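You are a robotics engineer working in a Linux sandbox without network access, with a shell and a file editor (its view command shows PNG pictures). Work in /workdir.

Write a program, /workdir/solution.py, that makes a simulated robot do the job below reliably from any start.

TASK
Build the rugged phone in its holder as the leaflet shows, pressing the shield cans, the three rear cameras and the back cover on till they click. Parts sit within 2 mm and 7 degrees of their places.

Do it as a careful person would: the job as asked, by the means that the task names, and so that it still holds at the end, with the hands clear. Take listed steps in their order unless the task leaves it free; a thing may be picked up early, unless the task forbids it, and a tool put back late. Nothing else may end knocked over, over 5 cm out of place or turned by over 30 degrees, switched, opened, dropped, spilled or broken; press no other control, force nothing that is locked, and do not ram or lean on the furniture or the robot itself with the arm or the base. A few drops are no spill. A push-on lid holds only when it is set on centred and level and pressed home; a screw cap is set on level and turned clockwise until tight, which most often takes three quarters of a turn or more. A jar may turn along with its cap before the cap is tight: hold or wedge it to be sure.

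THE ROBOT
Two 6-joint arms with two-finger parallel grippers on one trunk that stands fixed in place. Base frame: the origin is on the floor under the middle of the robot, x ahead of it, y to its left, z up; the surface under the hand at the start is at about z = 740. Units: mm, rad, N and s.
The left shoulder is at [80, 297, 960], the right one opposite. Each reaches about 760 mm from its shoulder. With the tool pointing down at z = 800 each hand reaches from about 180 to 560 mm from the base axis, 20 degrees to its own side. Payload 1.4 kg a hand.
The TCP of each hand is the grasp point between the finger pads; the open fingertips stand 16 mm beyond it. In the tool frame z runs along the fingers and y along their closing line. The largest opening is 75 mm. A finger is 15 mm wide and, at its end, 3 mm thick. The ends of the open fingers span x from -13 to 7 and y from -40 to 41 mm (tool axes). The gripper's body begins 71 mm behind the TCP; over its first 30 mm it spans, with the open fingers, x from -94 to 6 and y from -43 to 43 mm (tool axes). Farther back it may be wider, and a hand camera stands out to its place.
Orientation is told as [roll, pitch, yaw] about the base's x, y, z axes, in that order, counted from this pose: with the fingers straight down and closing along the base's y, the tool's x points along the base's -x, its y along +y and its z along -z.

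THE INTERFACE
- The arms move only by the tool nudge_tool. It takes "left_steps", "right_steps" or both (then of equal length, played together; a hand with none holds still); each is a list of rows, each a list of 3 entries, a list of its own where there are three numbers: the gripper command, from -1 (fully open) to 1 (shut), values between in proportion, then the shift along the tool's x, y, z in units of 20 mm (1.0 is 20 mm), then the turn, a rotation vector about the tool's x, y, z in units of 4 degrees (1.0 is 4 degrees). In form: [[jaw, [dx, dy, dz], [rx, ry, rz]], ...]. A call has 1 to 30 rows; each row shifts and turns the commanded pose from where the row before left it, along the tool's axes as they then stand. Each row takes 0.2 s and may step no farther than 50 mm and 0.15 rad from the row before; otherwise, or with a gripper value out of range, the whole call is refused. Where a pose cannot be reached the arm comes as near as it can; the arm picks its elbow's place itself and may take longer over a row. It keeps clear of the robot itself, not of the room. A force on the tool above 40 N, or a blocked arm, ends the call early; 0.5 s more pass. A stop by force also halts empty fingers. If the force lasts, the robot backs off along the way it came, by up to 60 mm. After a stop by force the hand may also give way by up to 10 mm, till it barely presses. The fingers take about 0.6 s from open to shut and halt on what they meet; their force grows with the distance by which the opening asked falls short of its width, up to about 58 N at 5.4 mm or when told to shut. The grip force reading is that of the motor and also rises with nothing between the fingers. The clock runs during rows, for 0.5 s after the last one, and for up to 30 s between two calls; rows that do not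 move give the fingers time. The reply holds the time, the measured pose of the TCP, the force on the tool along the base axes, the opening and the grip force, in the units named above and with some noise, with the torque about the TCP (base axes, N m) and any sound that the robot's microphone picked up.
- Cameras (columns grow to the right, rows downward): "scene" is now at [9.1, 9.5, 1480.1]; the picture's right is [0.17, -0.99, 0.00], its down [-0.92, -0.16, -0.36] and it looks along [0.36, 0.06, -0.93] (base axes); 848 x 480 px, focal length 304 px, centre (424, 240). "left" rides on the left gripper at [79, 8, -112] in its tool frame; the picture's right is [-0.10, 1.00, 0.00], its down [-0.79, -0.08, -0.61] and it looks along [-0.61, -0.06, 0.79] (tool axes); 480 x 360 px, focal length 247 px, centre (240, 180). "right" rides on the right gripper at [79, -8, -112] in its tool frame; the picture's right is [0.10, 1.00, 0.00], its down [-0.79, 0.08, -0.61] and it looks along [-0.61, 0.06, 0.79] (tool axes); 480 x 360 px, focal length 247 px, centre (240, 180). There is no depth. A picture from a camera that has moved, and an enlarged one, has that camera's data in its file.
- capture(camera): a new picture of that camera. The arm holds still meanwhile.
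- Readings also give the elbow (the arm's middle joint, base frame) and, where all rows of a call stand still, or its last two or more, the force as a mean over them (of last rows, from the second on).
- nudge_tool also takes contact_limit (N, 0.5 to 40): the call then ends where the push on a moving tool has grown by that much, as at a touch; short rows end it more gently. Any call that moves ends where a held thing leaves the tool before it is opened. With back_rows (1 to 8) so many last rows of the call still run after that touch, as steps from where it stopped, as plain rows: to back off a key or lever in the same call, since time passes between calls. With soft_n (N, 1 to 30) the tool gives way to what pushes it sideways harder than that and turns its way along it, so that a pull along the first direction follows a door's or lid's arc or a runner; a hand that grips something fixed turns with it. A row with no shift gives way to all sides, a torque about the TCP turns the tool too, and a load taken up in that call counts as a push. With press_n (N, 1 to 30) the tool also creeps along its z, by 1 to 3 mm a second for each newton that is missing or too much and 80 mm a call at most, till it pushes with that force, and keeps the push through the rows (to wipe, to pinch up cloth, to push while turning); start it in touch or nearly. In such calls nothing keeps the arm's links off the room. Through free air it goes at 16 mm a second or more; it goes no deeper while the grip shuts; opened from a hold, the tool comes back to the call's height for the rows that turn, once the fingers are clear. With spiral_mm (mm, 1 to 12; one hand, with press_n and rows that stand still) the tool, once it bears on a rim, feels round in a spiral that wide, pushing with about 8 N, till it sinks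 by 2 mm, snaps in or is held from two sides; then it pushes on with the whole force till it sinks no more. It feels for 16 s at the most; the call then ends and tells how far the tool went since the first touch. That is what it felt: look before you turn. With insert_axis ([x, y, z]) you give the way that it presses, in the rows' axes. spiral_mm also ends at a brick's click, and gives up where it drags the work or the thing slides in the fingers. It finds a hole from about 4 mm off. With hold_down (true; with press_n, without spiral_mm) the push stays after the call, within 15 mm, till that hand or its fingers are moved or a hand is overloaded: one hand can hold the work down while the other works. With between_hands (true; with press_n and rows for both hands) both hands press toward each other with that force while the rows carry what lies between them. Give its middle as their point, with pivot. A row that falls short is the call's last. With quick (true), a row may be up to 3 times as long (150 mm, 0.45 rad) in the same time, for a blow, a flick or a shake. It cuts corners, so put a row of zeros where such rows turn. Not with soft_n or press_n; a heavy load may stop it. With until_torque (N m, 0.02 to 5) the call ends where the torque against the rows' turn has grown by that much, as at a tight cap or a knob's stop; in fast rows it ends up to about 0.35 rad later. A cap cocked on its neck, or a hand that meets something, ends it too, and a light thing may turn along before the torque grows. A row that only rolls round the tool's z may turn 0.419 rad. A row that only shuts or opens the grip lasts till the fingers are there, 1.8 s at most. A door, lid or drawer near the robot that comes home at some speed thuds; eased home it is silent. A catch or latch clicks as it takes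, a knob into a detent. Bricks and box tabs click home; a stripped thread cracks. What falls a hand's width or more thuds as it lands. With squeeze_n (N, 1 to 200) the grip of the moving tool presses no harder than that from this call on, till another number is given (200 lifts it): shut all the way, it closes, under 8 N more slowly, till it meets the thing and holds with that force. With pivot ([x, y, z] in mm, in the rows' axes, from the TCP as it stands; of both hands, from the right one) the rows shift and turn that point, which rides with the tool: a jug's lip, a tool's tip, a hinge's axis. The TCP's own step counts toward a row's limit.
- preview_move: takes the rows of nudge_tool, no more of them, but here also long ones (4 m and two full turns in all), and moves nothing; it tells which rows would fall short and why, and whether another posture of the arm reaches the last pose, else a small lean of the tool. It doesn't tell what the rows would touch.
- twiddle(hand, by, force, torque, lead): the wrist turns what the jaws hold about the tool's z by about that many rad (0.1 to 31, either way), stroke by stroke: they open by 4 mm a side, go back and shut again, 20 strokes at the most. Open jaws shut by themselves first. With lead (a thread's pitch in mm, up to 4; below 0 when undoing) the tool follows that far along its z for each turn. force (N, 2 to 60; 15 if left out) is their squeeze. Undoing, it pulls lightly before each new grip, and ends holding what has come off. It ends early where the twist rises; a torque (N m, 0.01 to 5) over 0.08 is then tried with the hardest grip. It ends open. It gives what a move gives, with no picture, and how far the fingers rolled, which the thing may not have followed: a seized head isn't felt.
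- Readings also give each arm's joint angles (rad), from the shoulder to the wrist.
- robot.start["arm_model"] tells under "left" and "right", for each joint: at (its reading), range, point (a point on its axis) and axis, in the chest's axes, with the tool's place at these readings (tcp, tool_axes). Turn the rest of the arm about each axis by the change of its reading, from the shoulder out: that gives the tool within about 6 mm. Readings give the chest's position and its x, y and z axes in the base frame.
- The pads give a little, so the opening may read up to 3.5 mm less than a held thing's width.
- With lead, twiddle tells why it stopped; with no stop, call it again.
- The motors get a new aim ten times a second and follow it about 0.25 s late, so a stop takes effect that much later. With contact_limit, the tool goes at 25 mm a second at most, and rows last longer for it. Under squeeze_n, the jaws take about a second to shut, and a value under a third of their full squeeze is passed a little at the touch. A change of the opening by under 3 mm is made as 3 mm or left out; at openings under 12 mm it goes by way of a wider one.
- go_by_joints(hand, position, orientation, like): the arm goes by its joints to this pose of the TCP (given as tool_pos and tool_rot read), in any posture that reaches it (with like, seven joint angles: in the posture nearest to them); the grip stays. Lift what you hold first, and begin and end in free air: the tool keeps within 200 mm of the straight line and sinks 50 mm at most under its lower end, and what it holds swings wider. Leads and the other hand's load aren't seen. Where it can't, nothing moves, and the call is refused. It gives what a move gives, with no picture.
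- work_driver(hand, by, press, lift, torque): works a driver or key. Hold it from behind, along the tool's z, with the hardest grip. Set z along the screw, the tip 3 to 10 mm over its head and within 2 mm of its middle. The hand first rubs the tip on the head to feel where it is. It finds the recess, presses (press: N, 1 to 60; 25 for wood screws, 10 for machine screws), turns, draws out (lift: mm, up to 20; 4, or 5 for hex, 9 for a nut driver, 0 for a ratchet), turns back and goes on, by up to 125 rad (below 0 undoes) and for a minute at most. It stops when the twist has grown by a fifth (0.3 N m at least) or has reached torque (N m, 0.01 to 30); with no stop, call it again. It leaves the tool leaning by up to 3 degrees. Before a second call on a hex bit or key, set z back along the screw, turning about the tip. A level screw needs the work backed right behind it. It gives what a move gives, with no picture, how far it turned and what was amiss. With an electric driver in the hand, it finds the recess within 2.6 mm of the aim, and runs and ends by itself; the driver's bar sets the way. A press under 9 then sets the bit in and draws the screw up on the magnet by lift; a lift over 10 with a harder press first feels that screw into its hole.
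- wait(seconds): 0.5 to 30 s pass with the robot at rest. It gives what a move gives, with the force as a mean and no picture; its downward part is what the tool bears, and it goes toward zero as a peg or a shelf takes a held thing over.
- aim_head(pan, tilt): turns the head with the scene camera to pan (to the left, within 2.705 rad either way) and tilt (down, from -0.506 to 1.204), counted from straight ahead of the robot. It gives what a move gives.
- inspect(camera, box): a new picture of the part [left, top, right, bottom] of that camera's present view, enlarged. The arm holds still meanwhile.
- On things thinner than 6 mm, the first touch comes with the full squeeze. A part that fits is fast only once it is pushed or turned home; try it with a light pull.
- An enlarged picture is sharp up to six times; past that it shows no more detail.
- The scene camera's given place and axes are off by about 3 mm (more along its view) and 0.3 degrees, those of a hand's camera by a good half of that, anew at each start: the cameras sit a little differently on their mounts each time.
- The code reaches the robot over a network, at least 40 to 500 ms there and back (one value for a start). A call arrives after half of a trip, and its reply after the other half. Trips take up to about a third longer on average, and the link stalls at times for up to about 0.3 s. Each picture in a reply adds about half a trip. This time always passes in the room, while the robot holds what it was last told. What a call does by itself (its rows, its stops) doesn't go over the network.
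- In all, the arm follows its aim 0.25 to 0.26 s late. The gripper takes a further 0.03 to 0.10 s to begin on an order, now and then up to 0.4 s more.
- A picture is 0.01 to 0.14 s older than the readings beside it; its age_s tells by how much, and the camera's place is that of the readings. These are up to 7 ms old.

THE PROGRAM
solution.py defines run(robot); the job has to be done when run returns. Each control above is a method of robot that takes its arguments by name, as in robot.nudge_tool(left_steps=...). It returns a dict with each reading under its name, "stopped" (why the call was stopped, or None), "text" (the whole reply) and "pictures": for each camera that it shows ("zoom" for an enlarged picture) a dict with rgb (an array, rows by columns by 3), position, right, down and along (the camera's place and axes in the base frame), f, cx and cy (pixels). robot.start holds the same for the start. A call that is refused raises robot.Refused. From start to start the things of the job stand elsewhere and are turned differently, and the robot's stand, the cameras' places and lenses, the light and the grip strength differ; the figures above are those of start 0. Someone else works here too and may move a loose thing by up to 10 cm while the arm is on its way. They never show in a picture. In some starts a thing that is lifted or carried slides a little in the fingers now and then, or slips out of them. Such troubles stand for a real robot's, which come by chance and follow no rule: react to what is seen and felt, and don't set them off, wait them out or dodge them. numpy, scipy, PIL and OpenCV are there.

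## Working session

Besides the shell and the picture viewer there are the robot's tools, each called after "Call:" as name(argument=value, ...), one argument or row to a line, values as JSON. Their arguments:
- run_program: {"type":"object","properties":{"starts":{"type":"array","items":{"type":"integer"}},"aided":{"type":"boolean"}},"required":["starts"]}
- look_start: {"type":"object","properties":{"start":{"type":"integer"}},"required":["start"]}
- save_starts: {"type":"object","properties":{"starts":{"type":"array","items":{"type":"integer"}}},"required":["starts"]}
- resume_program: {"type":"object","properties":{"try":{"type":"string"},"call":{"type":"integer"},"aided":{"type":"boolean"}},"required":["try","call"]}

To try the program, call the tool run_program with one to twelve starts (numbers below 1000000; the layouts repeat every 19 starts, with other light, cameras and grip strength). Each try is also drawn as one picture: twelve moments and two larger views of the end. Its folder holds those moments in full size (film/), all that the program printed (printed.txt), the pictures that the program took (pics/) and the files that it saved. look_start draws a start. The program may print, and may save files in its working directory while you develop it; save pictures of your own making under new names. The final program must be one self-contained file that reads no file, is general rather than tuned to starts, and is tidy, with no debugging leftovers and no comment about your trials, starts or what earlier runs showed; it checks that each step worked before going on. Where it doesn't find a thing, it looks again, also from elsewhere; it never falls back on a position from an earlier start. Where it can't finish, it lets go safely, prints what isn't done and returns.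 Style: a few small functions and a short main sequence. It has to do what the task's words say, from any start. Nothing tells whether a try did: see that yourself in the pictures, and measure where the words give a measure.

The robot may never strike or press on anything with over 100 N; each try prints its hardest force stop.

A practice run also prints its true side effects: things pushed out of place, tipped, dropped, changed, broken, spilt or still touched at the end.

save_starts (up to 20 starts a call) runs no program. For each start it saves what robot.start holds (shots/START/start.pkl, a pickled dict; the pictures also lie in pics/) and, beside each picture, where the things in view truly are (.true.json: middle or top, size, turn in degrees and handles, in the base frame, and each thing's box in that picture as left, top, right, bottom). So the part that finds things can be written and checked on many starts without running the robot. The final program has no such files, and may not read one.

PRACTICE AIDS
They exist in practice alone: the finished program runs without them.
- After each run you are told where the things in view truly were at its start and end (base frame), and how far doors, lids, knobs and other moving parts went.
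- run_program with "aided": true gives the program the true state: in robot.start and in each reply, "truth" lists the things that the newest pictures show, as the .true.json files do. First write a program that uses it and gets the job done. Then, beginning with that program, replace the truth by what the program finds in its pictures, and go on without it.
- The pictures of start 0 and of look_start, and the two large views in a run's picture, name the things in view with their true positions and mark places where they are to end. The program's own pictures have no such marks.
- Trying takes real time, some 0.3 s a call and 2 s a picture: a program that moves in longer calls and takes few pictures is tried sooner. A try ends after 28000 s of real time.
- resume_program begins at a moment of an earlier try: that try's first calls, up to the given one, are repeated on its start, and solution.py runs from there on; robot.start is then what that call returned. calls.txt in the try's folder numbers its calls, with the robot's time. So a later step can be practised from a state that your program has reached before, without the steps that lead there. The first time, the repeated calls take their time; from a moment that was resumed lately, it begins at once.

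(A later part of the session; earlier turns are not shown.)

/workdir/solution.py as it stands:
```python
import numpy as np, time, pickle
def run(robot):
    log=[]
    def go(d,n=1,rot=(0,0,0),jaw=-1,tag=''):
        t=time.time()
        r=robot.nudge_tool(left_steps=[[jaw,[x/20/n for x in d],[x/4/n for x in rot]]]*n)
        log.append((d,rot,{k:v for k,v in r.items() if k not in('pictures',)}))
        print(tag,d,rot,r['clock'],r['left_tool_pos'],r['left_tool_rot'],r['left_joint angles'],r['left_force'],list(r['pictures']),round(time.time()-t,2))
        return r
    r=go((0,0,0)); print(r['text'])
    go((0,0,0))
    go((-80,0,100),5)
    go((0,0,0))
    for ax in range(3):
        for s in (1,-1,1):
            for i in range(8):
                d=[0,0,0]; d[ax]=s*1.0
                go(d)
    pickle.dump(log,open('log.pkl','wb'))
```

Call:
run_program(
  starts=[0],
)

```text
start 0: the program ran to its end; ended at 87 s after 76 calls; force stops 0; side effects: none; picture: runs/005_start0/film.png
truly, at the start (base frame, mm): earpiece middle [453.0, 311.0, 759.0], turned 0.0 degrees; selfie camera middle [453.0, 361.0, 759.0], turned -90.0 degrees; headphone socket middle [453.0, 408.0, 759.0], turned -90.0 degrees; vibration motor middle [453.0, -229.0, 759.0], turned -90.0 degrees; sim reader middle [388.0, -169.0, 759.0], turned 0.0 degrees; antenna strip middle [398.0, -229.0, 759.0], turned -90.0 degrees; antenna strip middle [353.0, -229.0, 759.0], turned -90.0 degrees; main board middle [413.0, 246.0, 758.0], turned -90.0 degrees; camera bracket middle [216.0, 283.0, 751.0], turned -20.0 degrees; charge port board middle [283.0, -169.0, 758.0], turned -90.0 degrees; port guard middle [283.0, -229.0, 759.0], turned -90.0 degrees; flat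 battery middle [423.0, -82.0, 760.0], turned -90.0 degrees; charging coil middle [288.0, -84.0, 758.0], turned -90.0 degrees; long shield can middle [383.0, 311.0, 758.0], turned -90.0 degrees; short shield can middle [383.0, 361.0, 758.0], turned 0.0 degrees; large camera middle [313.0, 311.0, 760.0], turned -90.0 degrees
truly, at the end (base frame, mm): earpiece middle [453.0, 311.0, 759.0], turned 0.0 degrees; headphone socket middle [453.0, 408.0, 759.0], turned -90.0 degrees; vibration motor middle [453.0, -229.0, 759.0], turned -90.0 degrees; sim reader middle [388.0, -169.0, 759.0], turned 0.0 degrees; antenna strip middle [398.0, -229.0, 759.0], turned -90.0 degrees; antenna strip middle [353.0, -229.0, 759.0], turned -90.0 degrees; main board middle [413.0, 246.0, 758.0], turned -90.0 degrees; camera bracket middle [216.0, 283.0, 751.0], turned -20.0 degrees; charge port board middle [283.0, -169.0, 758.0], turned -90.0 degrees; port guard middle [283.0, -229.0, 759.0], turned -90.0 degrees; flat battery middle [423.0, -82.0, 760.0], turned -90.0 degrees; charging coil middle [288.0, -84.0, 758.0], turned -90.0 degrees; long shield can middle [383.0, 311.0, 758.0], turned -90.0 degrees; short shield can middle [383.0, 361.0, 758.0], turned 0.0 degrees; large camera middle [313.0, 311.0, 760.0], turned -90.0 degrees; medium camera middle [313.0, 361.0, 760.0], turned -90.0 degrees
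.4] [] 0.52
 [0, 0, 1.0] (0, 0, 0) 68.7 [366.0, 273.2, 867.1] [0.009, -0.007, -0.004] [0.082, 0.377, 0.0, 1.833, 0.925, 1.581, 0.077] [2.6, -0.5, 0.8] [] 0.69
 [0, 0, -1.0] (0, 0, 0) 69.8 [365.6, 273.7, 867.0] [0.01, -0.007, -0.004] [0.08, 0.377, 0.0, 1.834, 0.927, 1.581, 0.075] [0.2, -0.4, 0.5] [] 0.54
 [0, 0, -1.0] (0, 0, 0) 70.9 [365.7, 273.6, 867.0] [0.01, -0.007, -0.004] [0.08, 0.377, 0.0, 1.834, 0.925, 1.581, 0.077] [0.9, -0.1, 0.1] [] 0.52
 [0, 0, -1.0] (0, 0, 0) 72.0 [365.5, 273.7, 867.0] [0.011, -0.005, -0.003] [0.08, 0.377, 0.0, 1.834, 0.927, 1.581, 0.077] [0.0, 0.2, -0.5] [] 0.5
 [0, 0, -1.0] (0, 0, 0) 73.2 [365.3, 273.9, 867.4] [0.011, -0.005, -0.003] [0.08, 0.375, 0.0, 1.834, 0.929, 1.581, 0.075] [-0.4, -0.9, -0.9] [] 0.55
 [0, 0, -1.0] (0, 0, 0) 74.3 [365.4, 273.9, 867.2] [0.011, -0.005, -0.003] [0.08, 0.377, 0.0, 1.834, 0.927, 1.581, 0.077] [-0.5, 0.0, -0.8] [] 0.67
 [0, 0, -1.0] (0, 0, 0) 75.4 [364.7, 273.9, 867.4] [0.011, -0.001, -0.003] [0.08, 0.375, 0.0, 1.833, 0.932, 1.581, 0.075] [-0.7, -1.1, -0.8] [] 0.53
 [0, 0, -1.0] (0, 0, 0) 76.5 [364.7, 273.8, 867.3] [0.011, -0.001, -0.003] [0.08, 0.375, 0.0, 1.833, 0.93, 1.581, 0.077] [-0.1, -0.9, -1.6] [] 0.54
 [0, 0, -1.0] (0, 0, 0) 77.6 [364.0, 274.0, 867.6] [0.011, 0.002, -0.003] [0.08, 0.375, 0.0, 1.833, 0.935, 1.581, 0.075] [-0.6, 0.5, -0.9] [] 0.55
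 [0, 0, 1.0] (0, 0, 0) 78.7 [364.1, 274.0, 867.6] [0.011, 0.002, -0.003] [0.08, 0.375, 0.0, 1.833, 0.935, 1.581, 0.077] [0.0, 0.1, -0.7] [] 0.57
 [0, 0, 1.0] (0, 0, 0) 79.9 [364.3, 274.2, 867.6] [0.011, 0.0, -0.003] [0.079, 0.375, 0.0, 1.833, 0.934, 1.581, 0.075] [0.0, 1.1, -0.9] [] 0.69
 [0, 0, 1.0] (0, 0, 0) 81.0 [364.3, 274.2, 867.7] [0.011, 0.0, -0.003] [0.079, 0.375, 0.0, 1.833, 0.934, 1.581, 0.075] [-0.3, -0.1, -1.6] [] 0.54
 [0, 0, 1.0] (0, 0, 0) 82.1 [364.5, 274.2, 867.7] [0.011, 0.0, -0.003] [0.079, 0.375, 0.0, 1.833, 0.934, 1.581, 0.075] [0.8, 0.4, -1.2] [] 0.56
 [0, 0, 1.0] (0, 0, 0) 83.3 [364.5, 274.3, 867.6] [0.011, 0.0, -0.003] [0.079, 0.375, 0.0, 1.833, 0.934, 1.581, 0.075] [0.3, -1.0, -0.4] [] 0.56
 [0, 0, 1.0] (0, 0, 0) 84.5 [364.5, 274.3, 867.6] [0.011, 0.0, -0.003] [0.079, 0.375, 0.0, 1.833, 0.934, 1.581, 0.075] [0.2, -1.1, 0.0] [] 0.56
 [0, 0, 1.0] (0, 0, 0) 85.7 [364.9, 273.8, 867.3] [0.011, -0.002, -0.003] [0.08, 0.375, 0.0, 1.833, 0.932, 1.581, 0.075] [-0.8, -0.2, -0.4] [] 0.68
 [0, 0, 1.0] (0, 0, 0) 86.8 [365.4, 274.0, 867.4] [0.011, -0.004, -0.003] [0.08, 0.377, 0.0, 1.833, 0.929, 1.581, 0.075] [0.3, -0.4, 1.3] [] 0.49
```

```bash
cd /workdir; cat runs/005_start0/printed.txt | cut -c1-190; ls runs/005_start0
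```

```text
 (0, 0, 0) (0, 0, 0) 0.9 [293.0, 266.2, 972.5] [0.009, -0.005, -0.005] [0.127, 0.023, 0.0, 1.833, 1.283, 1.58, 0.122] [0.2, 0.0, 0.7] [] 0.42
clock: 0.9
left_tool_pos: [293.0, 266.2, 972.5]
left_tool_rot: [0.009, -0.005, -0.005]
left_force: [0.2, 0.0, 0.7]
left_mean force: [-0.13, 0.3, 0.05]
left_wrist_torque: [0.02, 0.06, -0.03]
left_width: 75.0
left_gripper_force: 0.0
left_joint angles: [0.127, 0.023, 0.0, 1.833, 1.283, 1.58, 0.122]
left_elbow: [85.9, 297.0, 1224.1]
right_tool_pos: [266.9, -66.7, 1002.6]
right_tool_rot: [0.003, -0.01, 0.003]
right_force: [-0.6, -0.1, 1.0]
right_mean force: [-0.35, 0.2, -0.1]
right_wrist_torque: [-0.02, 0.01, 0.0]
right_width: 75.0
right_gripper_force: 0.0
right_joint angles: [0.752, 0.265, 0.0, 1.431, 1.435, 1.576, 0.749]
right_elbow: [125.0, -239.0, 1215.0]
left joints allow a turn about the tool's z of: [2.269, -1.92]
chest position: [-0.1, 0.0, 959.9]
chest axes: [[1.0, 0.0, 0.0], [0.0, 1.0, 0.0], [0.0, 0.0, 1.0]]
head pan, tilt: [0.171, 1.201]
 (0, 0, 0) (0, 0, 0) 2.0 [293.0, 266.2, 972.5] [0.009, -0.005, -0.005] [0.127, 0.023, 0.0, 1.833, 1.283, 1.58, 0.122] [-0.6, -0.3, 0.1] [] 0.47
 (-80, 0, 100) (0, 0, 0) 3.9 [365.8, 264.8, 876.2] [0.01, 0.0, -0.004] [0.105, 0.374, 0.0, 1.801, 0.969, 1.581, 0.101] [-2.3, -0.4, -0.2] [] 0.84
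 (0, 0, 0) (0, 0, 0) 5.0 [365.9, 264.8, 876.2] [0.01, 0.0, -0.004] [0.105, 0.374, 0.0, 1.801, 0.969, 1.581, 0.101] [-2.2, -0.1, 0.1] [] 0.48
 [1.0, 0, 0] (0, 0, 0) 6.2 [366.0, 264.9, 876.2] [0.01, 0.0, -0.004] [0.105, 0.374, 0.0, 1.801, 0.969, 1.581, 0.101] [-2.3, -0.5, -1.0] [] 0.64
 [1.0, 0, 0] (0, 0, 0) 7.3 [366.1, 264.9, 876.2] [0.01, 0.0, -0.004] [0.105, 0.374, 0.0, 1.801, 0.969, 1.581, 0.101] [-3.1, -0.5, -1.2] [] 0.48
 [1.0, 0, 0] (0, 0, 0) 8.4 [366.4, 265.3, 876.1] [0.01, -0.002, -0.004] [0.105, 0.374, 0.0, 1.801, 0.967, 1.581, 0.099] [-2.2, -0.5, -0.1] [] 0.46
 [1.0, 0, 0] (0, 0, 0) 9.5 [367.9, 265.8, 875.7] [0.009, -0.009, -0.004] [0.101, 0.374, 0.0, 1.801, 0.96, 1.581, 0.098] [0.4, -1.1, 0.4] [] 0.46
 [1.0, 0, 0] (0, 0, 0) 10.6 [368.2, 265.6, 875.6] [0.009, -0.009, -0.004] [0.103, 0.374, 0.0, 1.801, 0.96, 1.581, 0.099] [0.5, 0.3, 0.6] [] 0.5
 [1.0, 0, 0] (0, 0, 0) 11.7 [367.4, 265.5, 874.4] [0.009, -0.007, -0.005] [0.103, 0.372, 0.0, 1.808, 0.955, 1.581, 0.098] [1.9, -0.1, 1.2] [] 0.62
 [1.0, 0, 0] (0, 0, 0) 12.8 [366.7, 265.8, 873.8] [0.009, -0.007, -0.005] [0.103, 0.372, 0.0, 1.81, 0.953, 1.581, 0.098] [2.6, -0.7, 0.1] [] 0.49
 [1.0, 0, 0] (0, 0, 0) 14.0 [364.4, 266.1, 872.3] [0.01, 0.0, -0.005] [0.103, 0.372, 0.0, 1.817, 0.953, 1.581, 0.098] [1.9, 0.6, 0.0] [] 0.55
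 [-1.0, 0, 0] (0, 0, 0) 15.3 [364.4, 266.0, 872.3] [0.01, 0.0, -0.005] [0.103, 0.372, 0.0, 1.817, 0.953, 1.581, 0.098] [1.1, 0.3, 0.4] [] 0.6
 [-1.0, 0, 0] (0, 0, 0) 16.4 [364.4, 266.0, 872.3] [0.01, 0.0, -0.005] [0.103, 0.372, 0.0, 1.817, 0.953, 1.581, 0.098] [-1.2, -0.4, -1.0] [] 0.56
 [-1.0, 0, 0] (0, 0, 0) 17.7 [364.5, 266.2, 872.3] [0.01, 0.0, -0.005] [0.103, 0.374, 0.0, 1.817, 0.953, 1.581, 0.098] [-0.7, 0.0, -0.7] [] 0.73
 [-1.0, 0, 0] (0, 0, 0) 18.8 [365.9, 265.7, 873.1] [0.009, -0.003, -0.005] [0.103, 0.374, 0.0, 1.812, 0.953, 1.581, 0.098] [-2.2, -0.5, -0.5] [] 0.54
 [-1.0, 0, 0] (0, 0, 0) 19.9 [368.3, 265.3, 874.5] [0.009, -0.009, -0.005] [0.103, 0.375, 0.0, 1.805, 0.955, 1.581, 0.098] [-2.4, 0.4, -1.3] [] 0.54
 [-1.0, 0, 0] (0, 0, 0) 21.1 [369.7, 265.4, 873.8] [0.009, -0.009, -0.005] [0.103, 0.38, 0.0, 1.799, 0.955, 1.581, 0.098] [-3.2, 0.3, -0.3] [] 0.57
 [-1.0, 0, 0] (0, 0, 0) 22.2 [369.8, 265.7, 873.7] [0.009, -0.009, -0.003] [0.101, 0.38, 0.0, 1.798, 0.955, 1.581, 0.098] [-1.7, -0.4, 0.1] [] 0.53
 [-1.0, 0, 0] (0, 0, 0) 23.4 [371.4, 265.8, 873.1] [0.009, -0.011, -0.003] [0.101, 0.386, 0.0, 1.792, 0.955, 1.581, 0.098] [-3.6, -0.2, -0.6] [] 0.75
 [1.0, 0, 0] (0, 0, 0) 24.5 [371.5, 265.8, 873.2] [0.009, -0.011, -0.003] [0.101, 0.386, 0.0, 1.792, 0.955, 1.581, 0.098] [-2.0, 0.5, 0.6] [] 0.57
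 [1.0, 0, 0] (0, 0, 0) 25.6 [371.6, 265.6, 873.2] [0.009, -0.011, -0.003] [0.101, 0.386, 0.0, 1.792, 0.953, 1.581, 0.098] [-0.1, 0.0, -0.1] [] 0.59
 [1.0, 0, 0] (0, 0, 0) 26.7 [371.4, 265.6, 873.3] [0.009, -0.011, -0.003] [0.101, 0.386, 0.0, 1.792, 0.955, 1.581, 0.098] [-0.2, -0.1, 0.9] [] 0.56
 [1.0, 0, 0] (0, 0, 0) 27.9 [371.5, 265.8, 873.3] [0.009, -0.011, -0.003] [0.101, 0.386, 0.0, 1.792, 0.953, 1.581, 0.098] [1.5, -0.3, 0.5] [] 0.58
 [1.0, 0, 0] (0, 0, 0) 28.9 [371.4, 265.9, 873.3] [0.009, -0.011, -0.003] [0.101, 0.386, 0.0, 1.792, 0.953, 1.581, 0.098] [1.4, 0.2, 1.3] [] 0.72
 [1.0, 0, 0] (0, 0, 0) 30.1 [370.3, 265.8, 872.7] [0.009, -0.007, -0.003] [0.101, 0.386, 0.0, 1.796, 0.953, 1.581, 0.098] [2.4, -0.2, 0.6] [] 0.59
 [1.0, 0, 0] (0, 0, 0) 31.2 [367.3, 266.1, 871.2] [0.011, 0.0, -0.003] [0.101, 0.384, 0.0, 1.805, 0.953, 1.581, 0.098] [2.9, -0.5, 0.1] [] 0.61
 [1.0, 0, 0] (0, 0, 0) 32.2 [365.6, 266.1, 871.1] [0.011, 0.002, -0.005] [0.103, 0.38, 0.0, 1.812, 0.953, 1.581, 0.098] [3.4, 0.6, 0.3] [] 0.56
 [0, 1.0, 0] (0, 0, 0) 33.4 [365.5, 266.6, 871.1] [0.011, 0.003, -0.003] [0.101, 0.38, 0.0, 1.812, 0.953, 1.581, 0.098] [2.1, 0.3, -0.9] [] 0.58
 [0, 1.0, 0] (0, 0, 0) 34.5 [365.0, 266.9, 870.6] [0.011, 0.003, -0.005] [0.099, 0.38, 0.0, 1.815, 0.951, 1.581, 0.096] [1.3, -1.0, -0.1] [] 0.75
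 [0, 1.0, 0] (0, 0, 0) 35.7 [364.6, 267.4, 870.7] [0.011, 0.003, -0.003] [0.098, 0.379, 0.0, 1.817, 0.951, 1.581, 0.094] [2.7, -1.3, 0.1] [] 0.63
 [0, 1.0, 0] (0, 0, 0) 36.9 [364.4, 269.4, 870.2] [0.011, 0.005, -0.003] [0.093, 0.379, 0.0, 1.82, 0.949, 1.581, 0.089] [1.9, -1.2, -0.4] [] 0.63
 [0, 1.0, 0] (0, 0, 0) 38.0 [364.5, 270.6, 870.3] [0.011, 0.005, -0.005] [0.089, 0.379, 0.0, 1.82, 0.949, 1.581, 0.086] [0.9, -0.6, -0.6] [] 0.57
 [0, 1.0, 0] (0, 0, 0) 39.1 [364.3, 271.9, 870.2] [0.011, 0.005, -0.003] [0.086, 0.377, 0.0, 1.82, 0.949, 1.581, 0.082] [0.8, -0.6, -0.1] [] 0.57
 [0, 1.0, 0] (0, 0, 0) 40.2 [364.7, 272.5, 870.2] [0.011, 0.005, -0.003] [0.084, 0.377, 0.0, 1.82, 0.949, 1.581, 0.08] [2.0, -1.3, 0.6] [] 0.7
 [0, 1.0, 0] (0, 0, 0) 41.4 [364.5, 273.8, 870.3] [0.011, 0.005, -0.003] [0.08, 0.377, 0.0, 1.82, 0.949, 1.581, 0.077] [1.1, 0.0, -0.3] [] 0.56
 [0, -1.0, 0] (0, 0, 0) 42.5 [364.3, 273.7, 870.4] [0.011, 0.005, -0.003] [0.08, 0.377, 0.0, 1.82, 0.951, 1.581, 0.077] [-0.1, 0.1, -2.4] [] 0.58
 [0, -1.0, 0] (0, 0, 0) 43.6 [364.5, 273.6, 870.3] [0.011, 0.005, -0.003] [0.08, 0.377, 0.0, 1.82, 0.949, 1.581, 0.077] [0.7, -0.5, -0.3] [] 0.52
 [0, -1.0, 0] (0, 0, 0) 44.7 [364.6, 272.9, 870.3] [0.011, 0.005, -0.005] [0.082, 0.377, 0.0, 1.82, 0.951, 1.581, 0.077] [1.5, -0.4, -1.1] [] 0.53
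 [0, -1.0, 0] (0, 0, 0) 45.8 [364.4, 272.2, 870.4] [0.01, 0.005, -0.007] [0.086, 0.377, 0.0, 1.82, 0.949, 1.581, 0.079] [0.4, 0.2, -0.8] [] 0.69
 [0, -1.0, 0] (0, 0, 0) 46.9 [364.3, 272.1, 870.6] [0.01, 0.005, -0.009] [0.086, 0.377, 0.0, 1.82, 0.951, 1.581, 0.079] [0.4, 0.9, -0.6] [] 0.5
 [0, -1.0, 0] (0, 0, 0) 48.0 [364.5, 271.5, 870.4] [0.01, 0.005, -0.007] [0.087, 0.377, 0.0, 1.819, 0.951, 1.581, 0.08] [0.6, 1.4, -1.1] [] 0.5
 [0, -1.0, 0] (0, 0, 0) 49.1 [364.3, 270.7, 870.7] [0.01, 0.005, -0.009] [0.089, 0.377, 0.0, 1.819, 0.951, 1.581, 0.082] [0.4, 0.4, -0.6] [] 0.53
 [0, -1.0, 0] (0, 0, 0) 50.3 [364.2, 269.1, 870.5] [0.01, 0.003, -0.009] [0.094, 0.377, 0.0, 1.82, 0.949, 1.581, 0.086] [2.1, 0.3, -0.6] [] 0.58
 [0, 1.0, 0] (0, 0, 0) 51.4 [364.2, 269.1, 870.5] [0.01, 0.003, -0.009] [0.094, 0.377, 0.0, 1.819, 0.949, 1.581, 0.086] [0.7, 0.7, 0.3] [] 0.7
 [0, 1.0, 0] (0, 0, 0) 52.6 [364.1, 269.3, 870.6] [0.01, 0.003, -0.009] [0.094, 0.377, 0.0, 1.819, 0.951, 1.581, 0.086] [1.1, 0.1, -0.8] [] 0.58
 [0, 1.0, 0] (0, 0, 0) 53.8 [364.6, 270.1, 870.4] [0.01, 0.003, -0.007] [0.093, 0.377, 0.0, 1.819, 0.949, 1.581, 0.086] [-0.4, -0.3, 0.1] [] 0.6
 [0, 1.0, 0] (0, 0, 0) 54.9 [364.7, 270.2, 870.6] [0.01, 0.004, -0.005] [0.091, 0.377, 0.0, 1.82, 0.949, 1.581, 0.086] [2.0, 0.9, -0.6] [] 0.54
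 [0, 1.0, 0] (0, 0, 0) 56.0 [364.7, 270.3, 870.6] [0.01, 0.004, -0.005] [0.089, 0.377, 0.0, 1.819, 0.949, 1.581, 0.086] [0.0, 0.3, -0.9] [] 0.57
 [0, 1.0, 0] (0, 0, 0) 57.3 [364.7, 270.6, 870.6] [0.01, 0.004, -0.005] [0.089, 0.377, 0.0, 1.819, 0.949, 1.581, 0.084] [0.6, -0.6, -0.5] [] 0.79
 [0, 1.0, 0] (0, 0, 0) 58.5 [364.6, 271.6, 870.6] [0.01, 0.004, -0.004] [0.086, 0.377, 0.0, 1.819, 0.951, 1.581, 0.082] [0.4, -0.3, -1.1] [] 0.56
 [0, 1.0, 0] (0, 0, 0) 59.6 [364.7, 272.8, 870.7] [0.01, 0.004, -0.004] [0.084, 0.377, 0.0, 1.819, 0.949, 1.581, 0.08] [1.0, 0.0, 0.0] [] 0.53
 [0, 0, 1.0] (0, 0, 0) 60.7 [364.7, 272.8, 870.7] [0.01, 0.004, -0.004] [0.084, 0.377, 0.0, 1.819, 0.949, 1.581, 0.08] [-0.1, 0.5, -0.7] [] 0.5
 [0, 0, 1.0] (0, 0, 0) 61.9 [365.1, 272.8, 870.4] [0.01, 0.002, -0.004] [0.084, 0.377, 0.0, 1.82, 0.948, 1.581, 0.08] [0.0, 0.4, 0.2] [] 0.55
 [0, 0, 1.0] (0, 0, 0) 63.0 [365.2, 272.8, 870.6] [0.01, 0.002, -0.004] [0.084, 0.377, 0.0, 1.819, 0.948, 1.581, 0.08] [0.0, -0.9, -0.1] [] 0.67
 [0, 0, 1.0] (0, 0, 0) 64.2 [365.9, 273.1, 870.2] [0.01, -0.002, -0.003] [0.082, 0.377, 0.0, 1.82, 0.944, 1.581, 0.079] [1.9, -0.2, -0.4] [] 0.55
 [0, 0, 1.0] (0, 0, 0) 65.3 [366.3, 273.1, 868.9] [0.011, -0.006, -0.004] [0.082, 0.377, 0.0, 1.824, 0.937, 1.581, 0.079] [1.3, -0.9, 0.4] [] 0.51
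 [0, 0, 1.0] (0, 0, 0) 66.4 [365.5, 272.8, 868.1] [0.011, -0.004, -0.004] [0.082, 0.377, 0.0, 1.829, 0.934, 1.581, 0.079] [0.5, -1.3, 0.5] [] 0.53
 [0, 0, 1.0] (0, 0, 0) 67.6 [365.8, 272.9, 867.6] [0.011, -0.006, -0.004] [0.082, 0.377, 0.0, 1.831, 0.93, 1.581, 0.079] [2.0, 0.0, 0.4] [] 0.52
 [0, 0, 1.0] (0, 0, 0) 68.7 [366.0, 273.2, 867.1] [0.009, -0.007, -0.004] [0.082, 0.377, 0.0, 1.833, 0.925, 1.581, 0.077] [2.6, -0.5, 0.8] [] 0.69
 [0, 0, -1.0] (0, 0, 0) 69.8 [365.6, 273.7, 867.0] [0.01, -0.007, -0.004] [0.08, 0.377, 0.0, 1.834, 0.927, 1.581, 0.075] [0.2, -0.4, 0.5] [] 0.54
 [0, 0, -1.0] (0, 0, 0) 70.9 [365.7, 273.6, 867.0] [0.01, -0.007, -0.004] [0.08, 0.377, 0.0, 1.834, 0.925, 1.581, 0.077] [0.9, -0.1, 0.1] [] 0.52
 [0, 0, -1.0] (0, 0, 0) 72.0 [365.5, 273.7, 867.0] [0.011, -0.005, -0.003] [0.08, 0.377, 0.0, 1.834, 0.927, 1.581, 0.077] [0.0, 0.2, -0.5] [] 0.5
 [0, 0, -1.0] (0, 0, 0) 73.2 [365.3, 273.9, 867.4] [0.011, -0.005, -0.003] [0.08, 0.375, 0.0, 1.834, 0.929, 1.581, 0.075] [-0.4, -0.9, -0.9] [] 0.55
 [0, 0, -1.0] (0, 0, 0) 74.3 [365.4, 273.9, 867.2] [0.011, -0.005, -0.003] [0.08, 0.377, 0.0, 1.834, 0.927, 1.581, 0.077] [-0.5, 0.0, -0.8] [] 0.67
 [0, 0, -1.0] (0, 0, 0) 75.4 [364.7, 273.9, 867.4] [0.011, -0.001, -0.003] [0.08, 0.375, 0.0, 1.833, 0.932, 1.581, 0.075] [-0.7, -1.1, -0.8] [] 0.53
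 [0, 0, -1.0] (0, 0, 0) 76.5 [364.7, 273.8, 867.3] [0.011, -0.001, -0.003] [0.08, 0.375, 0.0, 1.833, 0.93, 1.581, 0.077] [-0.1, -0.9, -1.6] [] 0.54
 [0, 0, -1.0] (0, 0, 0) 77.6 [364.0, 274.0, 867.6] [0.011, 0.002, -0.003] [0.08, 0.375, 0.0, 1.833, 0.935, 1.581, 0.075] [-0.6, 0.5, -0.9] [] 0.55
 [0, 0, 1.0] (0, 0, 0) 78.7 [364.1, 274.0, 867.6] [0.011, 0.002, -0.003] [0.08, 0.375, 0.0, 1.833, 0.935, 1.581, 0.077] [0.0, 0.1, -0.7] [] 0.57
 [0, 0, 1.0] (0, 0, 0) 79.9 [364.3, 274.2, 867.6] [0.011, 0.0, -0.003] [0.079, 0.375, 0.0, 1.833, 0.934, 1.581, 0.075] [0.0, 1.1, -0.9] [] 0.69
 [0, 0, 1.0] (0, 0, 0) 81.0 [364.3, 274.2, 867.7] [0.011, 0.0, -0.003] [0.079, 0.375, 0.0, 1.833, 0.934, 1.581, 0.075] [-0.3, -0.1, -1.6] [] 0.54
 [0, 0, 1.0] (0, 0, 0) 82.1 [364.5, 274.2, 867.7] [0.011, 0.0, -0.003] [0.079, 0.375, 0.0, 1.833, 0.934, 1.581, 0.075] [0.8, 0.4, -1.2] [] 0.56
 [0, 0, 1.0] (0, 0, 0) 83.3 [364.5, 274.3, 867.6] [0.011, 0.0, -0.003] [0.079, 0.375, 0.0, 1.833, 0.934, 1.581, 0.075] [0.3, -1.0, -0.4] [] 0.56
 [0, 0, 1.0] (0, 0, 0) 84.5 [364.5, 274.3, 867.6] [0.011, 0.0, -0.003] [0.079, 0.375, 0.0, 1.833, 0.934, 1.581, 0.075] [0.2, -1.1, 0.0] [] 0.56
 [0, 0, 1.0] (0, 0, 0) 85.7 [364.9, 273.8, 867.3] [0.011, -0.002, -0.003] [0.08, 0.375, 0.0, 1.833, 0.932, 1.581, 0.075] [-0.8, -0.2, -0.4] [] 0.68
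 [0, 0, 1.0] (0, 0, 0) 86.8 [365.4, 274.0, 867.4] [0.011, -0.004, -0.003] [0.08, 0.377, 0.0, 1.833, 0.929, 1.581, 0.075] [0.3, -0.4, 1.3] [] 0.49
calls.txt
film
film.png
log.pkl
pics
printed.txt
solution.py
```

```bash
cd /workdir; mkdir -p dev; cat > dev/base.py <<'E'
import numpy as np, time, pickle
from scipy.spatial.transform import Rotation as Rot
R0=np.diag([-1.,1,-1])
def rpy2R(r): return Rot.from_euler('xyz',r).as_matrix()@R0
def R2rpy(R): return Rot.from_matrix(R@R0).as_euler('xyz')
class Arm:
    def __init__(s,robot,side):
        s.robot=robot; s.side=side; s.jaw=-1; s.r=robot.start
        s.p=np.array(robot.start[side+'_tool_pos']); s.R=rpy2R(robot.start[side+'_tool_rot'])
    def rows(s,p,R,step=30,astep=0.12):
        rv=Rot.from_matrix(s.R.T@R).as_rotvec(); d=np.array(p)-s.p
        n=max(1,int(np.ceil(max(np.linalg.norm(d)/step,np.linalg.norm(rv)/astep))))
        out=[]
        for i in range(n):
            out.append([s.jaw,list(s.R.T@d/n/20),list(np.degrees(rv)/n/4)])
            s.R=s.R@Rot.from_rotvec(rv/n).as_matrix()
        s.p=np.array(p,float)
        return out
    def go(s,p,rpy=(0,0,0),step=30,hold=0,**k):
        rows=s.rows(p,rpy2R(rpy) if np.size(rpy)==3 else rpy,step)+[[s.jaw,[0,0,0],[0,0,0]]]*hold
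        for i in range(0,len(rows),30):
            s.r=s.robot.nudge_tool(**{s.side+'_steps':rows[i:i+30]},**k)
        return s.r
    def cam(s,box=None):
        if box is None: return s.robot.capture(camera=s.side)['pictures'][s.side]
        return s.robot.inspect(camera=s.side,box=[int(b) for b in box])['pictures']['zoom']
def proj(c,P):
    d=np.asarray(P,float)-c['position']; z=d@c['along']
    return np.stack([c['cx']+c['f']*(d@c['right'])/z,c['cy']+c['f']*(d@c['down'])/z],-1)
def back(c,uv,z):
    uv=np.asarray(uv,float)
    d=np.array(c['along'])+((uv[...,0:1]-c['cx'])*np.array(c['right'])+(uv[...,1:2]-c['cy'])*np.array(c['down']))/c['f']
    return np.array(c['position'])+d*((z-c['position'][2])/d[...,2:3])
E
python3 -c "
import sys; sys.path.insert(0,'dev')
from base import *
import json
c=json.load(open('runs/003_start14/pics/007_zoom.json')); print(c)
print(back(c,[[195,62],[701,176],[642,455],[124,333]],755))
c=json.load(open('runs/003_start14/pics/008_zoom.json'))
print(back(c,[[258,80],[363,105],[477,130],[313,262],[430,290]],762))
import glob
S=set()
for f in glob.glob('shots/*/pics/*.true.json'):
    for t in json.load(open(f))['things']:
        S.add((t['name'],tuple(t['size']),t['tilt'],tuple(t['foot_top_z']),tuple(k for k in t if k not in('box','name','centre','size','yaw','tilt','foot_top_z'))))
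for s in sorted(S): print(s)
"
cat > dev/e1.py <<'E'
def run(robot):
    L=Arm(robot,'left'); R=Arm(robot,'right')
    R.go([250,-330,980])
    L.jaw=1
    L.go([400,81,900])
    L.cam()
    L.go([413,81,810])
    L.cam()
    for b in ([160,90,320,210],[200,140,280,200]): L.cam(b)
    # camera straight down
    for y in (131,81,31):
        L.go([500,y,830],(0,0.6,0))
        print(L.r['text'][:300])
        L.cam()
        L.cam([160,80,320,200])
E
cat dev/base.py dev/e1.py > solution.py
```

```text
{'position': [239.3, -31.2, 1802.9], 'right': [0.2321, -0.9727, 0.0], 'down': [-0.9324, -0.2225, -0.2846], 'along': [0.2769, 0.0661, -0.9586], 'f': 2877.4, 'cx': 419.6, 'cy': 174.5, 'age_s': 0.065}
[[565.83154534 135.50095639 755.        ]
 [566.22626606 -63.05267781 755.        ]
 [455.97344663 -63.89251745 755.        ]
 [456.23670324 134.19072852 755.        ]]
[[554.85938913 356.74886796 762.        ]
 [554.39891492 310.40774854 762.        ]
 [554.81581001 260.66602916 762.        ]
 [483.64460397 310.01110081 762.        ]
 [483.30652996 259.57576506 762.        ]]
('antenna strip', (20.0, 5.0, 6.0), 0, (756.0, 762.0), ())
('camera bracket', (35.0, 72.0, 6.0), 0, (748.0, 754.0), ())
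('camera bracket', (35.0, 72.0, 6.0), 6, (744.0, 758.0), ())
('camera bracket', (35.0, 72.0, 6.0), 7, (748.0, 758.0), ())
('camera bracket', (35.0, 72.0, 6.0), 8, (746.0, 760.0), ())
('camera bracket', (35.0, 72.0, 6.0), 9, (748.0, 765.0), ())
('camera bracket', (35.0, 72.0, 6.0), 24, (738.0, 760.0), ())
('charge port board', (14.0, 46.0, 5.0), 0, (756.0, 761.0), ())
('charging coil', (56.0, 72.0, 5.0), 0, (756.0, 761.0), ())
('earpiece', (12.0, 20.0, 6.0), 0, (756.0, 763.0), ())
('flat battery', (74.0, 54.0, 8.0), 0, (756.0, 763.0), ())
('flat battery', (74.0, 54.0, 8.0), 0, (756.0, 764.0), ())
('headphone socket', (12.0, 15.0, 6.0), 0, (756.0, 763.0), ())
('large camera', (17.0, 17.0, 8.0), 0, (756.0, 764.0), ())
('large camera', (17.0, 17.0, 8.0), 0, (756.0, 765.0), ())
('long shield can', (10.0, 24.0, 4.0), 0, (756.0, 760.0), ())
('loudspeaker', (15.0, 28.0, 7.0), 0, (756.0, 763.0), ())
('main board', (35.0, 72.0, 4.0), 0, (756.0, 760.0), ())
('medium camera', (14.0, 14.0, 8.0), 0, (756.0, 764.0), ())
('port guard', (14.0, 50.0, 6.0), 0, (756.0, 762.0), ())
('selfie camera', (12.0, 12.0, 7.0), 0, (756.0, 763.0), ())
('short shield can', (10.0, 17.0, 4.0), 0, (756.0, 760.0), ())
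('sim reader', (15.0, 18.0, 6.0), 0, (756.0, 762.0), ())
('small camera', (12.0, 12.0, 8.0), 0, (756.0, 764.0), ())
('vibration motor', (13.0, 13.0, 7.0), 0, (756.0, 763.0), ())
```

Call:
run_program(
  starts=[0],
)

```text
start 0: the program ran to its end; ended at 17 s after 16 calls; force stops 0; side effects: none; picture: runs/006_start0/film.png
truly, at the start (base frame, mm): earpiece middle [453.0, 311.0, 759.0], turned 0.0 degrees; selfie camera middle [453.0, 361.0, 759.0], turned -90.0 degrees; headphone socket middle [453.0, 408.0, 759.0], turned -90.0 degrees; vibration motor middle [453.0, -229.0, 759.0], turned -90.0 degrees; sim reader middle [388.0, -169.0, 759.0], turned 0.0 degrees; antenna strip middle [398.0, -229.0, 759.0], turned -90.0 degrees; antenna strip middle [353.0, -229.0, 759.0], turned -90.0 degrees; main board middle [413.0, 246.0, 758.0], turned -90.0 degrees; camera bracket middle [216.0, 283.0, 751.0], turned -20.0 degrees; charge port board middle [283.0, -169.0, 758.0], turned -90.0 degrees; port guard middle [283.0, -229.0, 759.0], turned -90.0 degrees; flat battery middle [423.0, -82.0, 760.0], turned -90.0 degrees; charging coil middle [288.0, -84.0, 758.0], turned -90.0 degrees; long shield can middle [383.0, 311.0, 758.0], turned -90.0 degrees; short shield can middle [383.0, 361.0, 758.0], turned 0.0 degrees; large camera middle [313.0, 311.0, 760.0], turned -90.0 degrees
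truly, at the end (base frame, mm): loudspeaker middle [453.0, -169.0, 759.0], turned -90.0 degrees; vibration motor middle [453.0, -229.0, 759.0], turned -90.0 degrees; sim reader middle [388.0, -169.0, 759.0], turned 0.0 degrees; antenna strip middle [353.0, -229.0, 759.0], turned -90.0 degrees; main board middle [413.0, 246.0, 758.0], turned -90.0 degrees; camera bracket middle [216.0, 283.0, 751.0], turned -20.0 degrees; charge port board middle [283.0, -169.0, 758.0], turned -90.0 degrees; port guard middle [283.0, -229.0, 759.0], turned -90.0 degrees; flat battery middle [423.0, -82.0, 760.0], turned -90.0 degrees; charging coil middle [288.0, -84.0, 758.0], turned -90.0 degrees; rugged back cover middle [215.0, 130.0, 760.0], turned -96.0 degrees; rugged phone frame middle [410.0, 86.0, 767.0], turned -90.0 degrees; phone job board middle [348.0, 86.0, 752.0], turned -90.0 degrees; rugged phone leaflet middle [645.0, 181.0, 873.0], turned -89.0 degrees
clock: 10.7
left_tool_pos: [445.5, 101.1, 820.7]
left_tool_rot: [0.0, 0.223, 0.002]
left_force: [-7.1, 1.3, -0.2]
left_wrist_torque: [0.05, -0.03, 0.02]
left_width: 0.0
left_gripper_force: 39.0
left_joint angles: [0.403, 1.234, 0.0, 0.585, 1.529, 1.484, 0.396]
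left_elbow: [307.1, 194.0, 1046.9]
left
clock: 12.9
left_tool_pos: [445.7, 98.0, 820.6]
left_tool_rot: [0.0, 0.22, 0.002]
left_force: [-4.3, 2.4, 0.4]
left_wrist_torque: [0.0, -0.02, -0.05]
left_width: 0.0
left_gripper_force: 38.6
left_joint angles: [0.41, 1.239, 0.0, 0.572, 1.532, 1.484, 0.401]
left_elbow: [307.0, 193.1, 1046.0]
left han
clock: 15.3
left_tool_pos: [443.0, 90.1, 820.8]
left_tool_rot: [-0.005, 0.222, -0.005]
left_force: [-1.8, 0.6, 0.1]
left_wrist_torque: [0.03, 0.02, -0.03]
left_width: 0.0
left_gripper_force: 38.7
left_joint angles: [0.426, 1.243, 0.0, 0.565, 1.534, 1.475, 0.41]
left_elbow: [306.1, 189.0, 1044.9]
lef
```

```bash
cd /workdir; cat > dev/mont.py <<'E'
import sys,cv2,numpy as np
out=sys.argv[1]; cols=int(sys.argv[2]); sc=float(sys.argv[3])
ims=[cv2.imread(f) for f in sys.argv[4:]]
ims=[cv2.resize(i,None,fx=sc,fy=sc,interpolation=cv2.INTER_CUBIC if sc>1 else cv2.INTER_AREA) for i in ims]
h=max(i.shape[0] for i in ims); w=max(i.shape[1] for i in ims)
rows=-(-len(ims)//cols)
M=np.zeros((rows*h,cols*w,3),np.uint8)
for k,i in enumerate(ims):
    cv2.putText(i,sys.argv[4+k].split('/')[-1][:-4],(3,12),0,0.4,(0,255,255),1)
    M[k//cols*h:k//cols*h+i.shape[0],k%cols*w:k%cols*w+i.shape[1]]=i
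cv2.imwrite(out,M)
E
ls runs/006_start0/pics; cat runs/006_start0/pics/003*.json; python3 dev/mont.py v/a.png 3 1 runs/006_start0/pics/00[1-6]*.png; cat runs/006_start0/printed.txt | head -20
```

```text
000_left.json
000_left.png
000_right.json
000_right.png
000_scene.json
000_scene.png
004_left.json
004_left.png
006_left.json
006_left.png
007_zoom.json
007_zoom.png
008_zoom.json
008_zoom.png
011_left.json
011_left.png
012_zoom.json
012_zoom.png
014_left.json
014_left.png
015_zoom.json
015_zoom.png
017_left.json
017_left.png
018_zoom.json
018_zoom.png
clock: 10.7
left_tool_pos: [445.5, 101.1, 820.7]
left_tool_rot: [0.0, 0.223, 0.002]
left_force: [-7.1, 1.3, -0.2]
left_wrist_torque: [0.05, -0.03, 0.02]
left_width: 0.0
left_gripper_force: 39.0
left_joint angles: [0.403, 1.234, 0.0, 0.585, 1.529, 1.484, 0.396]
left_elbow: [307.1, 194.0, 1046.9]
left
clock: 12.9
left_tool_pos: [445.7, 98.0, 820.6]
left_tool_rot: [0.0, 0.22, 0.002]
left_force: [-4.3, 2.4, 0.4]
left_wrist_torque: [0.0, -0.02, -0.05]
left_width: 0.0
left_gripper_force: 38.6
left_joint angles: [0.41, 1.239, 0.0, 0.572, 1.532, 1.484, 0.401]
left_elbow: [307.0, 193.1, 1046.0]
left hancat: 'runs/006_start0/pics/003*.json': No such file or directory
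```

View /workdir/v/a.png

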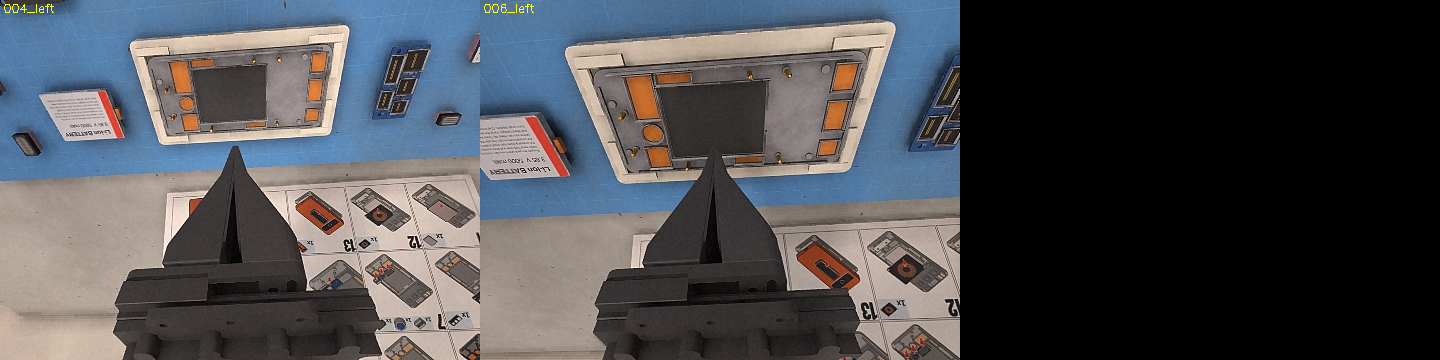

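```bash
cd /workdir; python3 dev/mont.py v/a.png 2 1.5 runs/006_start0/pics/0{07,08,12,15}*.png; cat runs/006_start0/pics/00[678]*.json;  tail -c 1500 runs/006_start0/printed.txt
```

```text
{"position": [330.0, 85.8, 927.6], "right": [0.0985, 0.9951, -0.002], "down": [0.7783, -0.0758, 0.6234], "along": [0.6202, -0.063, -0.782], "f": 246.6, "cx": 240.0, "cy": 180.0, "age_s": 0.041}{"position": [329.7, 86.0, 927.1], "right": [0.0985, 0.9951, -0.0012], "down": [0.7792, -0.0763, 0.6221], "along": [0.619, -0.0623, -0.783], "f": 739.7, "cx": 240.0, "cy": 270.0, "age_s": 0.054}{"position": [329.7, 86.1, 927.1], "right": [0.0984, 0.9951, -0.0011], "down": [0.7794, -0.0764, 0.6219], "along": [0.6188, -0.0621, -0.7831], "f": 1479.4, "cx": 240.0, "cy": 240.0, "age_s": 0.044}clock: 10.7
left_tool_pos: [445.5, 101.1, 820.7]
left_tool_rot: [0.0, 0.223, 0.002]
left_force: [-7.1, 1.3, -0.2]
left_wrist_torque: [0.05, -0.03, 0.02]
left_width: 0.0
left_gripper_force: 39.0
left_joint angles: [0.403, 1.234, 0.0, 0.585, 1.529, 1.484, 0.396]
left_elbow: [307.1, 194.0, 1046.9]
left
clock: 12.9
left_tool_pos: [445.7, 98.0, 820.6]
left_tool_rot: [0.0, 0.22, 0.002]
left_force: [-4.3, 2.4, 0.4]
left_wrist_torque: [0.0, -0.02, -0.05]
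left_width: 0.0
left_gripper_force: 38.6
left_joint angles: [0.41, 1.239, 0.0, 0.572, 1.532, 1.484, 0.401]
left_elbow: [307.0, 193.1, 1046.0]
left han
clock: 15.3
left_tool_pos: [443.0, 90.1, 820.8]
left_tool_rot: [-0.005, 0.222, -0.005]
left_force: [-1.8, 0.6, 0.1]
left_wrist_torque: [0.03, 0.02, -0.03]
left_width: 0.0
left_gripper_force: 38.7
left_joint angles: [0.426, 1.243, 0.0, 0.565, 1.534, 1.475, 0.41]
left_elbow: [306.1, 189.0, 1044.9]
lef
```

View /workdir/v/a.png

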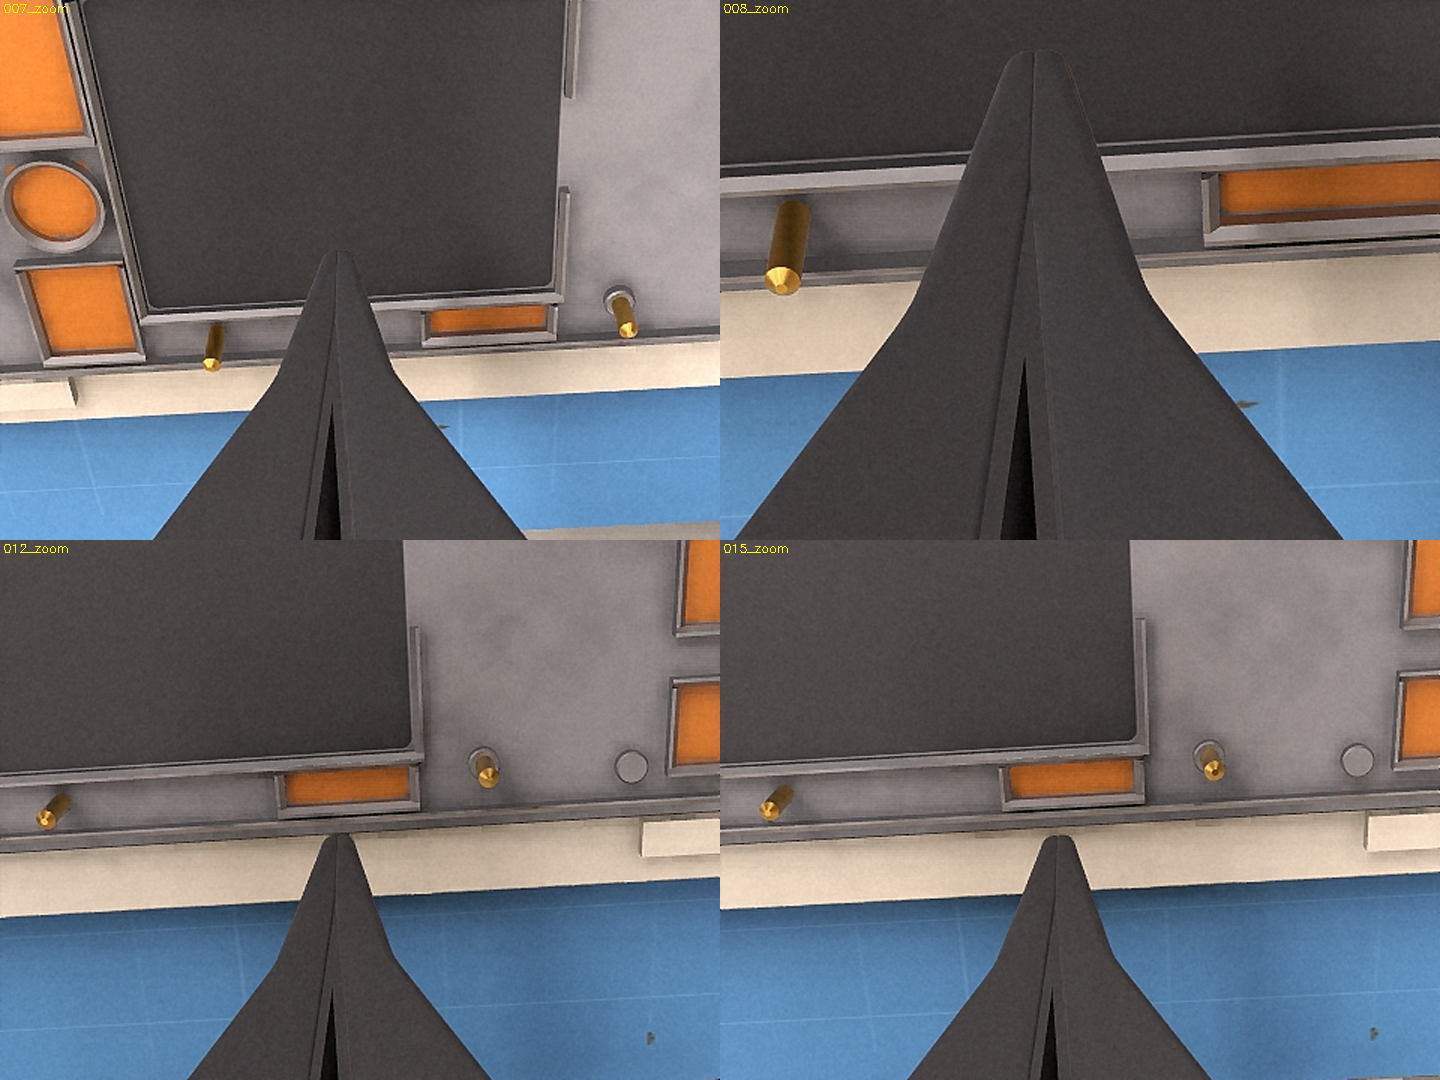

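```bash
cd /workdir; cat > dev/e2.py <<'E'
def run(robot):
    L=Arm(robot,'left'); R=Arm(robot,'right')
    t={x['name']:x for x in robot.start['truth']} if isinstance(robot.start['truth'],list) else None
    O=np.array(t['earpiece']['centre'])-[43,225,0]; O[2]=760
    R.go([150,-560,1000]); L.go([150,580,1000])
    c=robot.capture(camera='scene')['pictures']['scene']
    pts=[(0,0),(0,45),(0,-45),(0,160),(43,270),(-30,250),(-97,270),(10,-170),(10,-285),(-122,-170),(-110,-285),(-170,0),(-120,160),(-170,280)]
    for x,y in pts:
        u,v=proj(c,O+[x,y,0])
        u=np.clip(u,71,848-71); v=np.clip(v,40,440)
        robot.inspect(camera='scene',box=[int(u-70),int(v-40),int(u+71),int(v+40)])
E
cat dev/base.py dev/e2.py > solution.py
```

```text
(no output)
```

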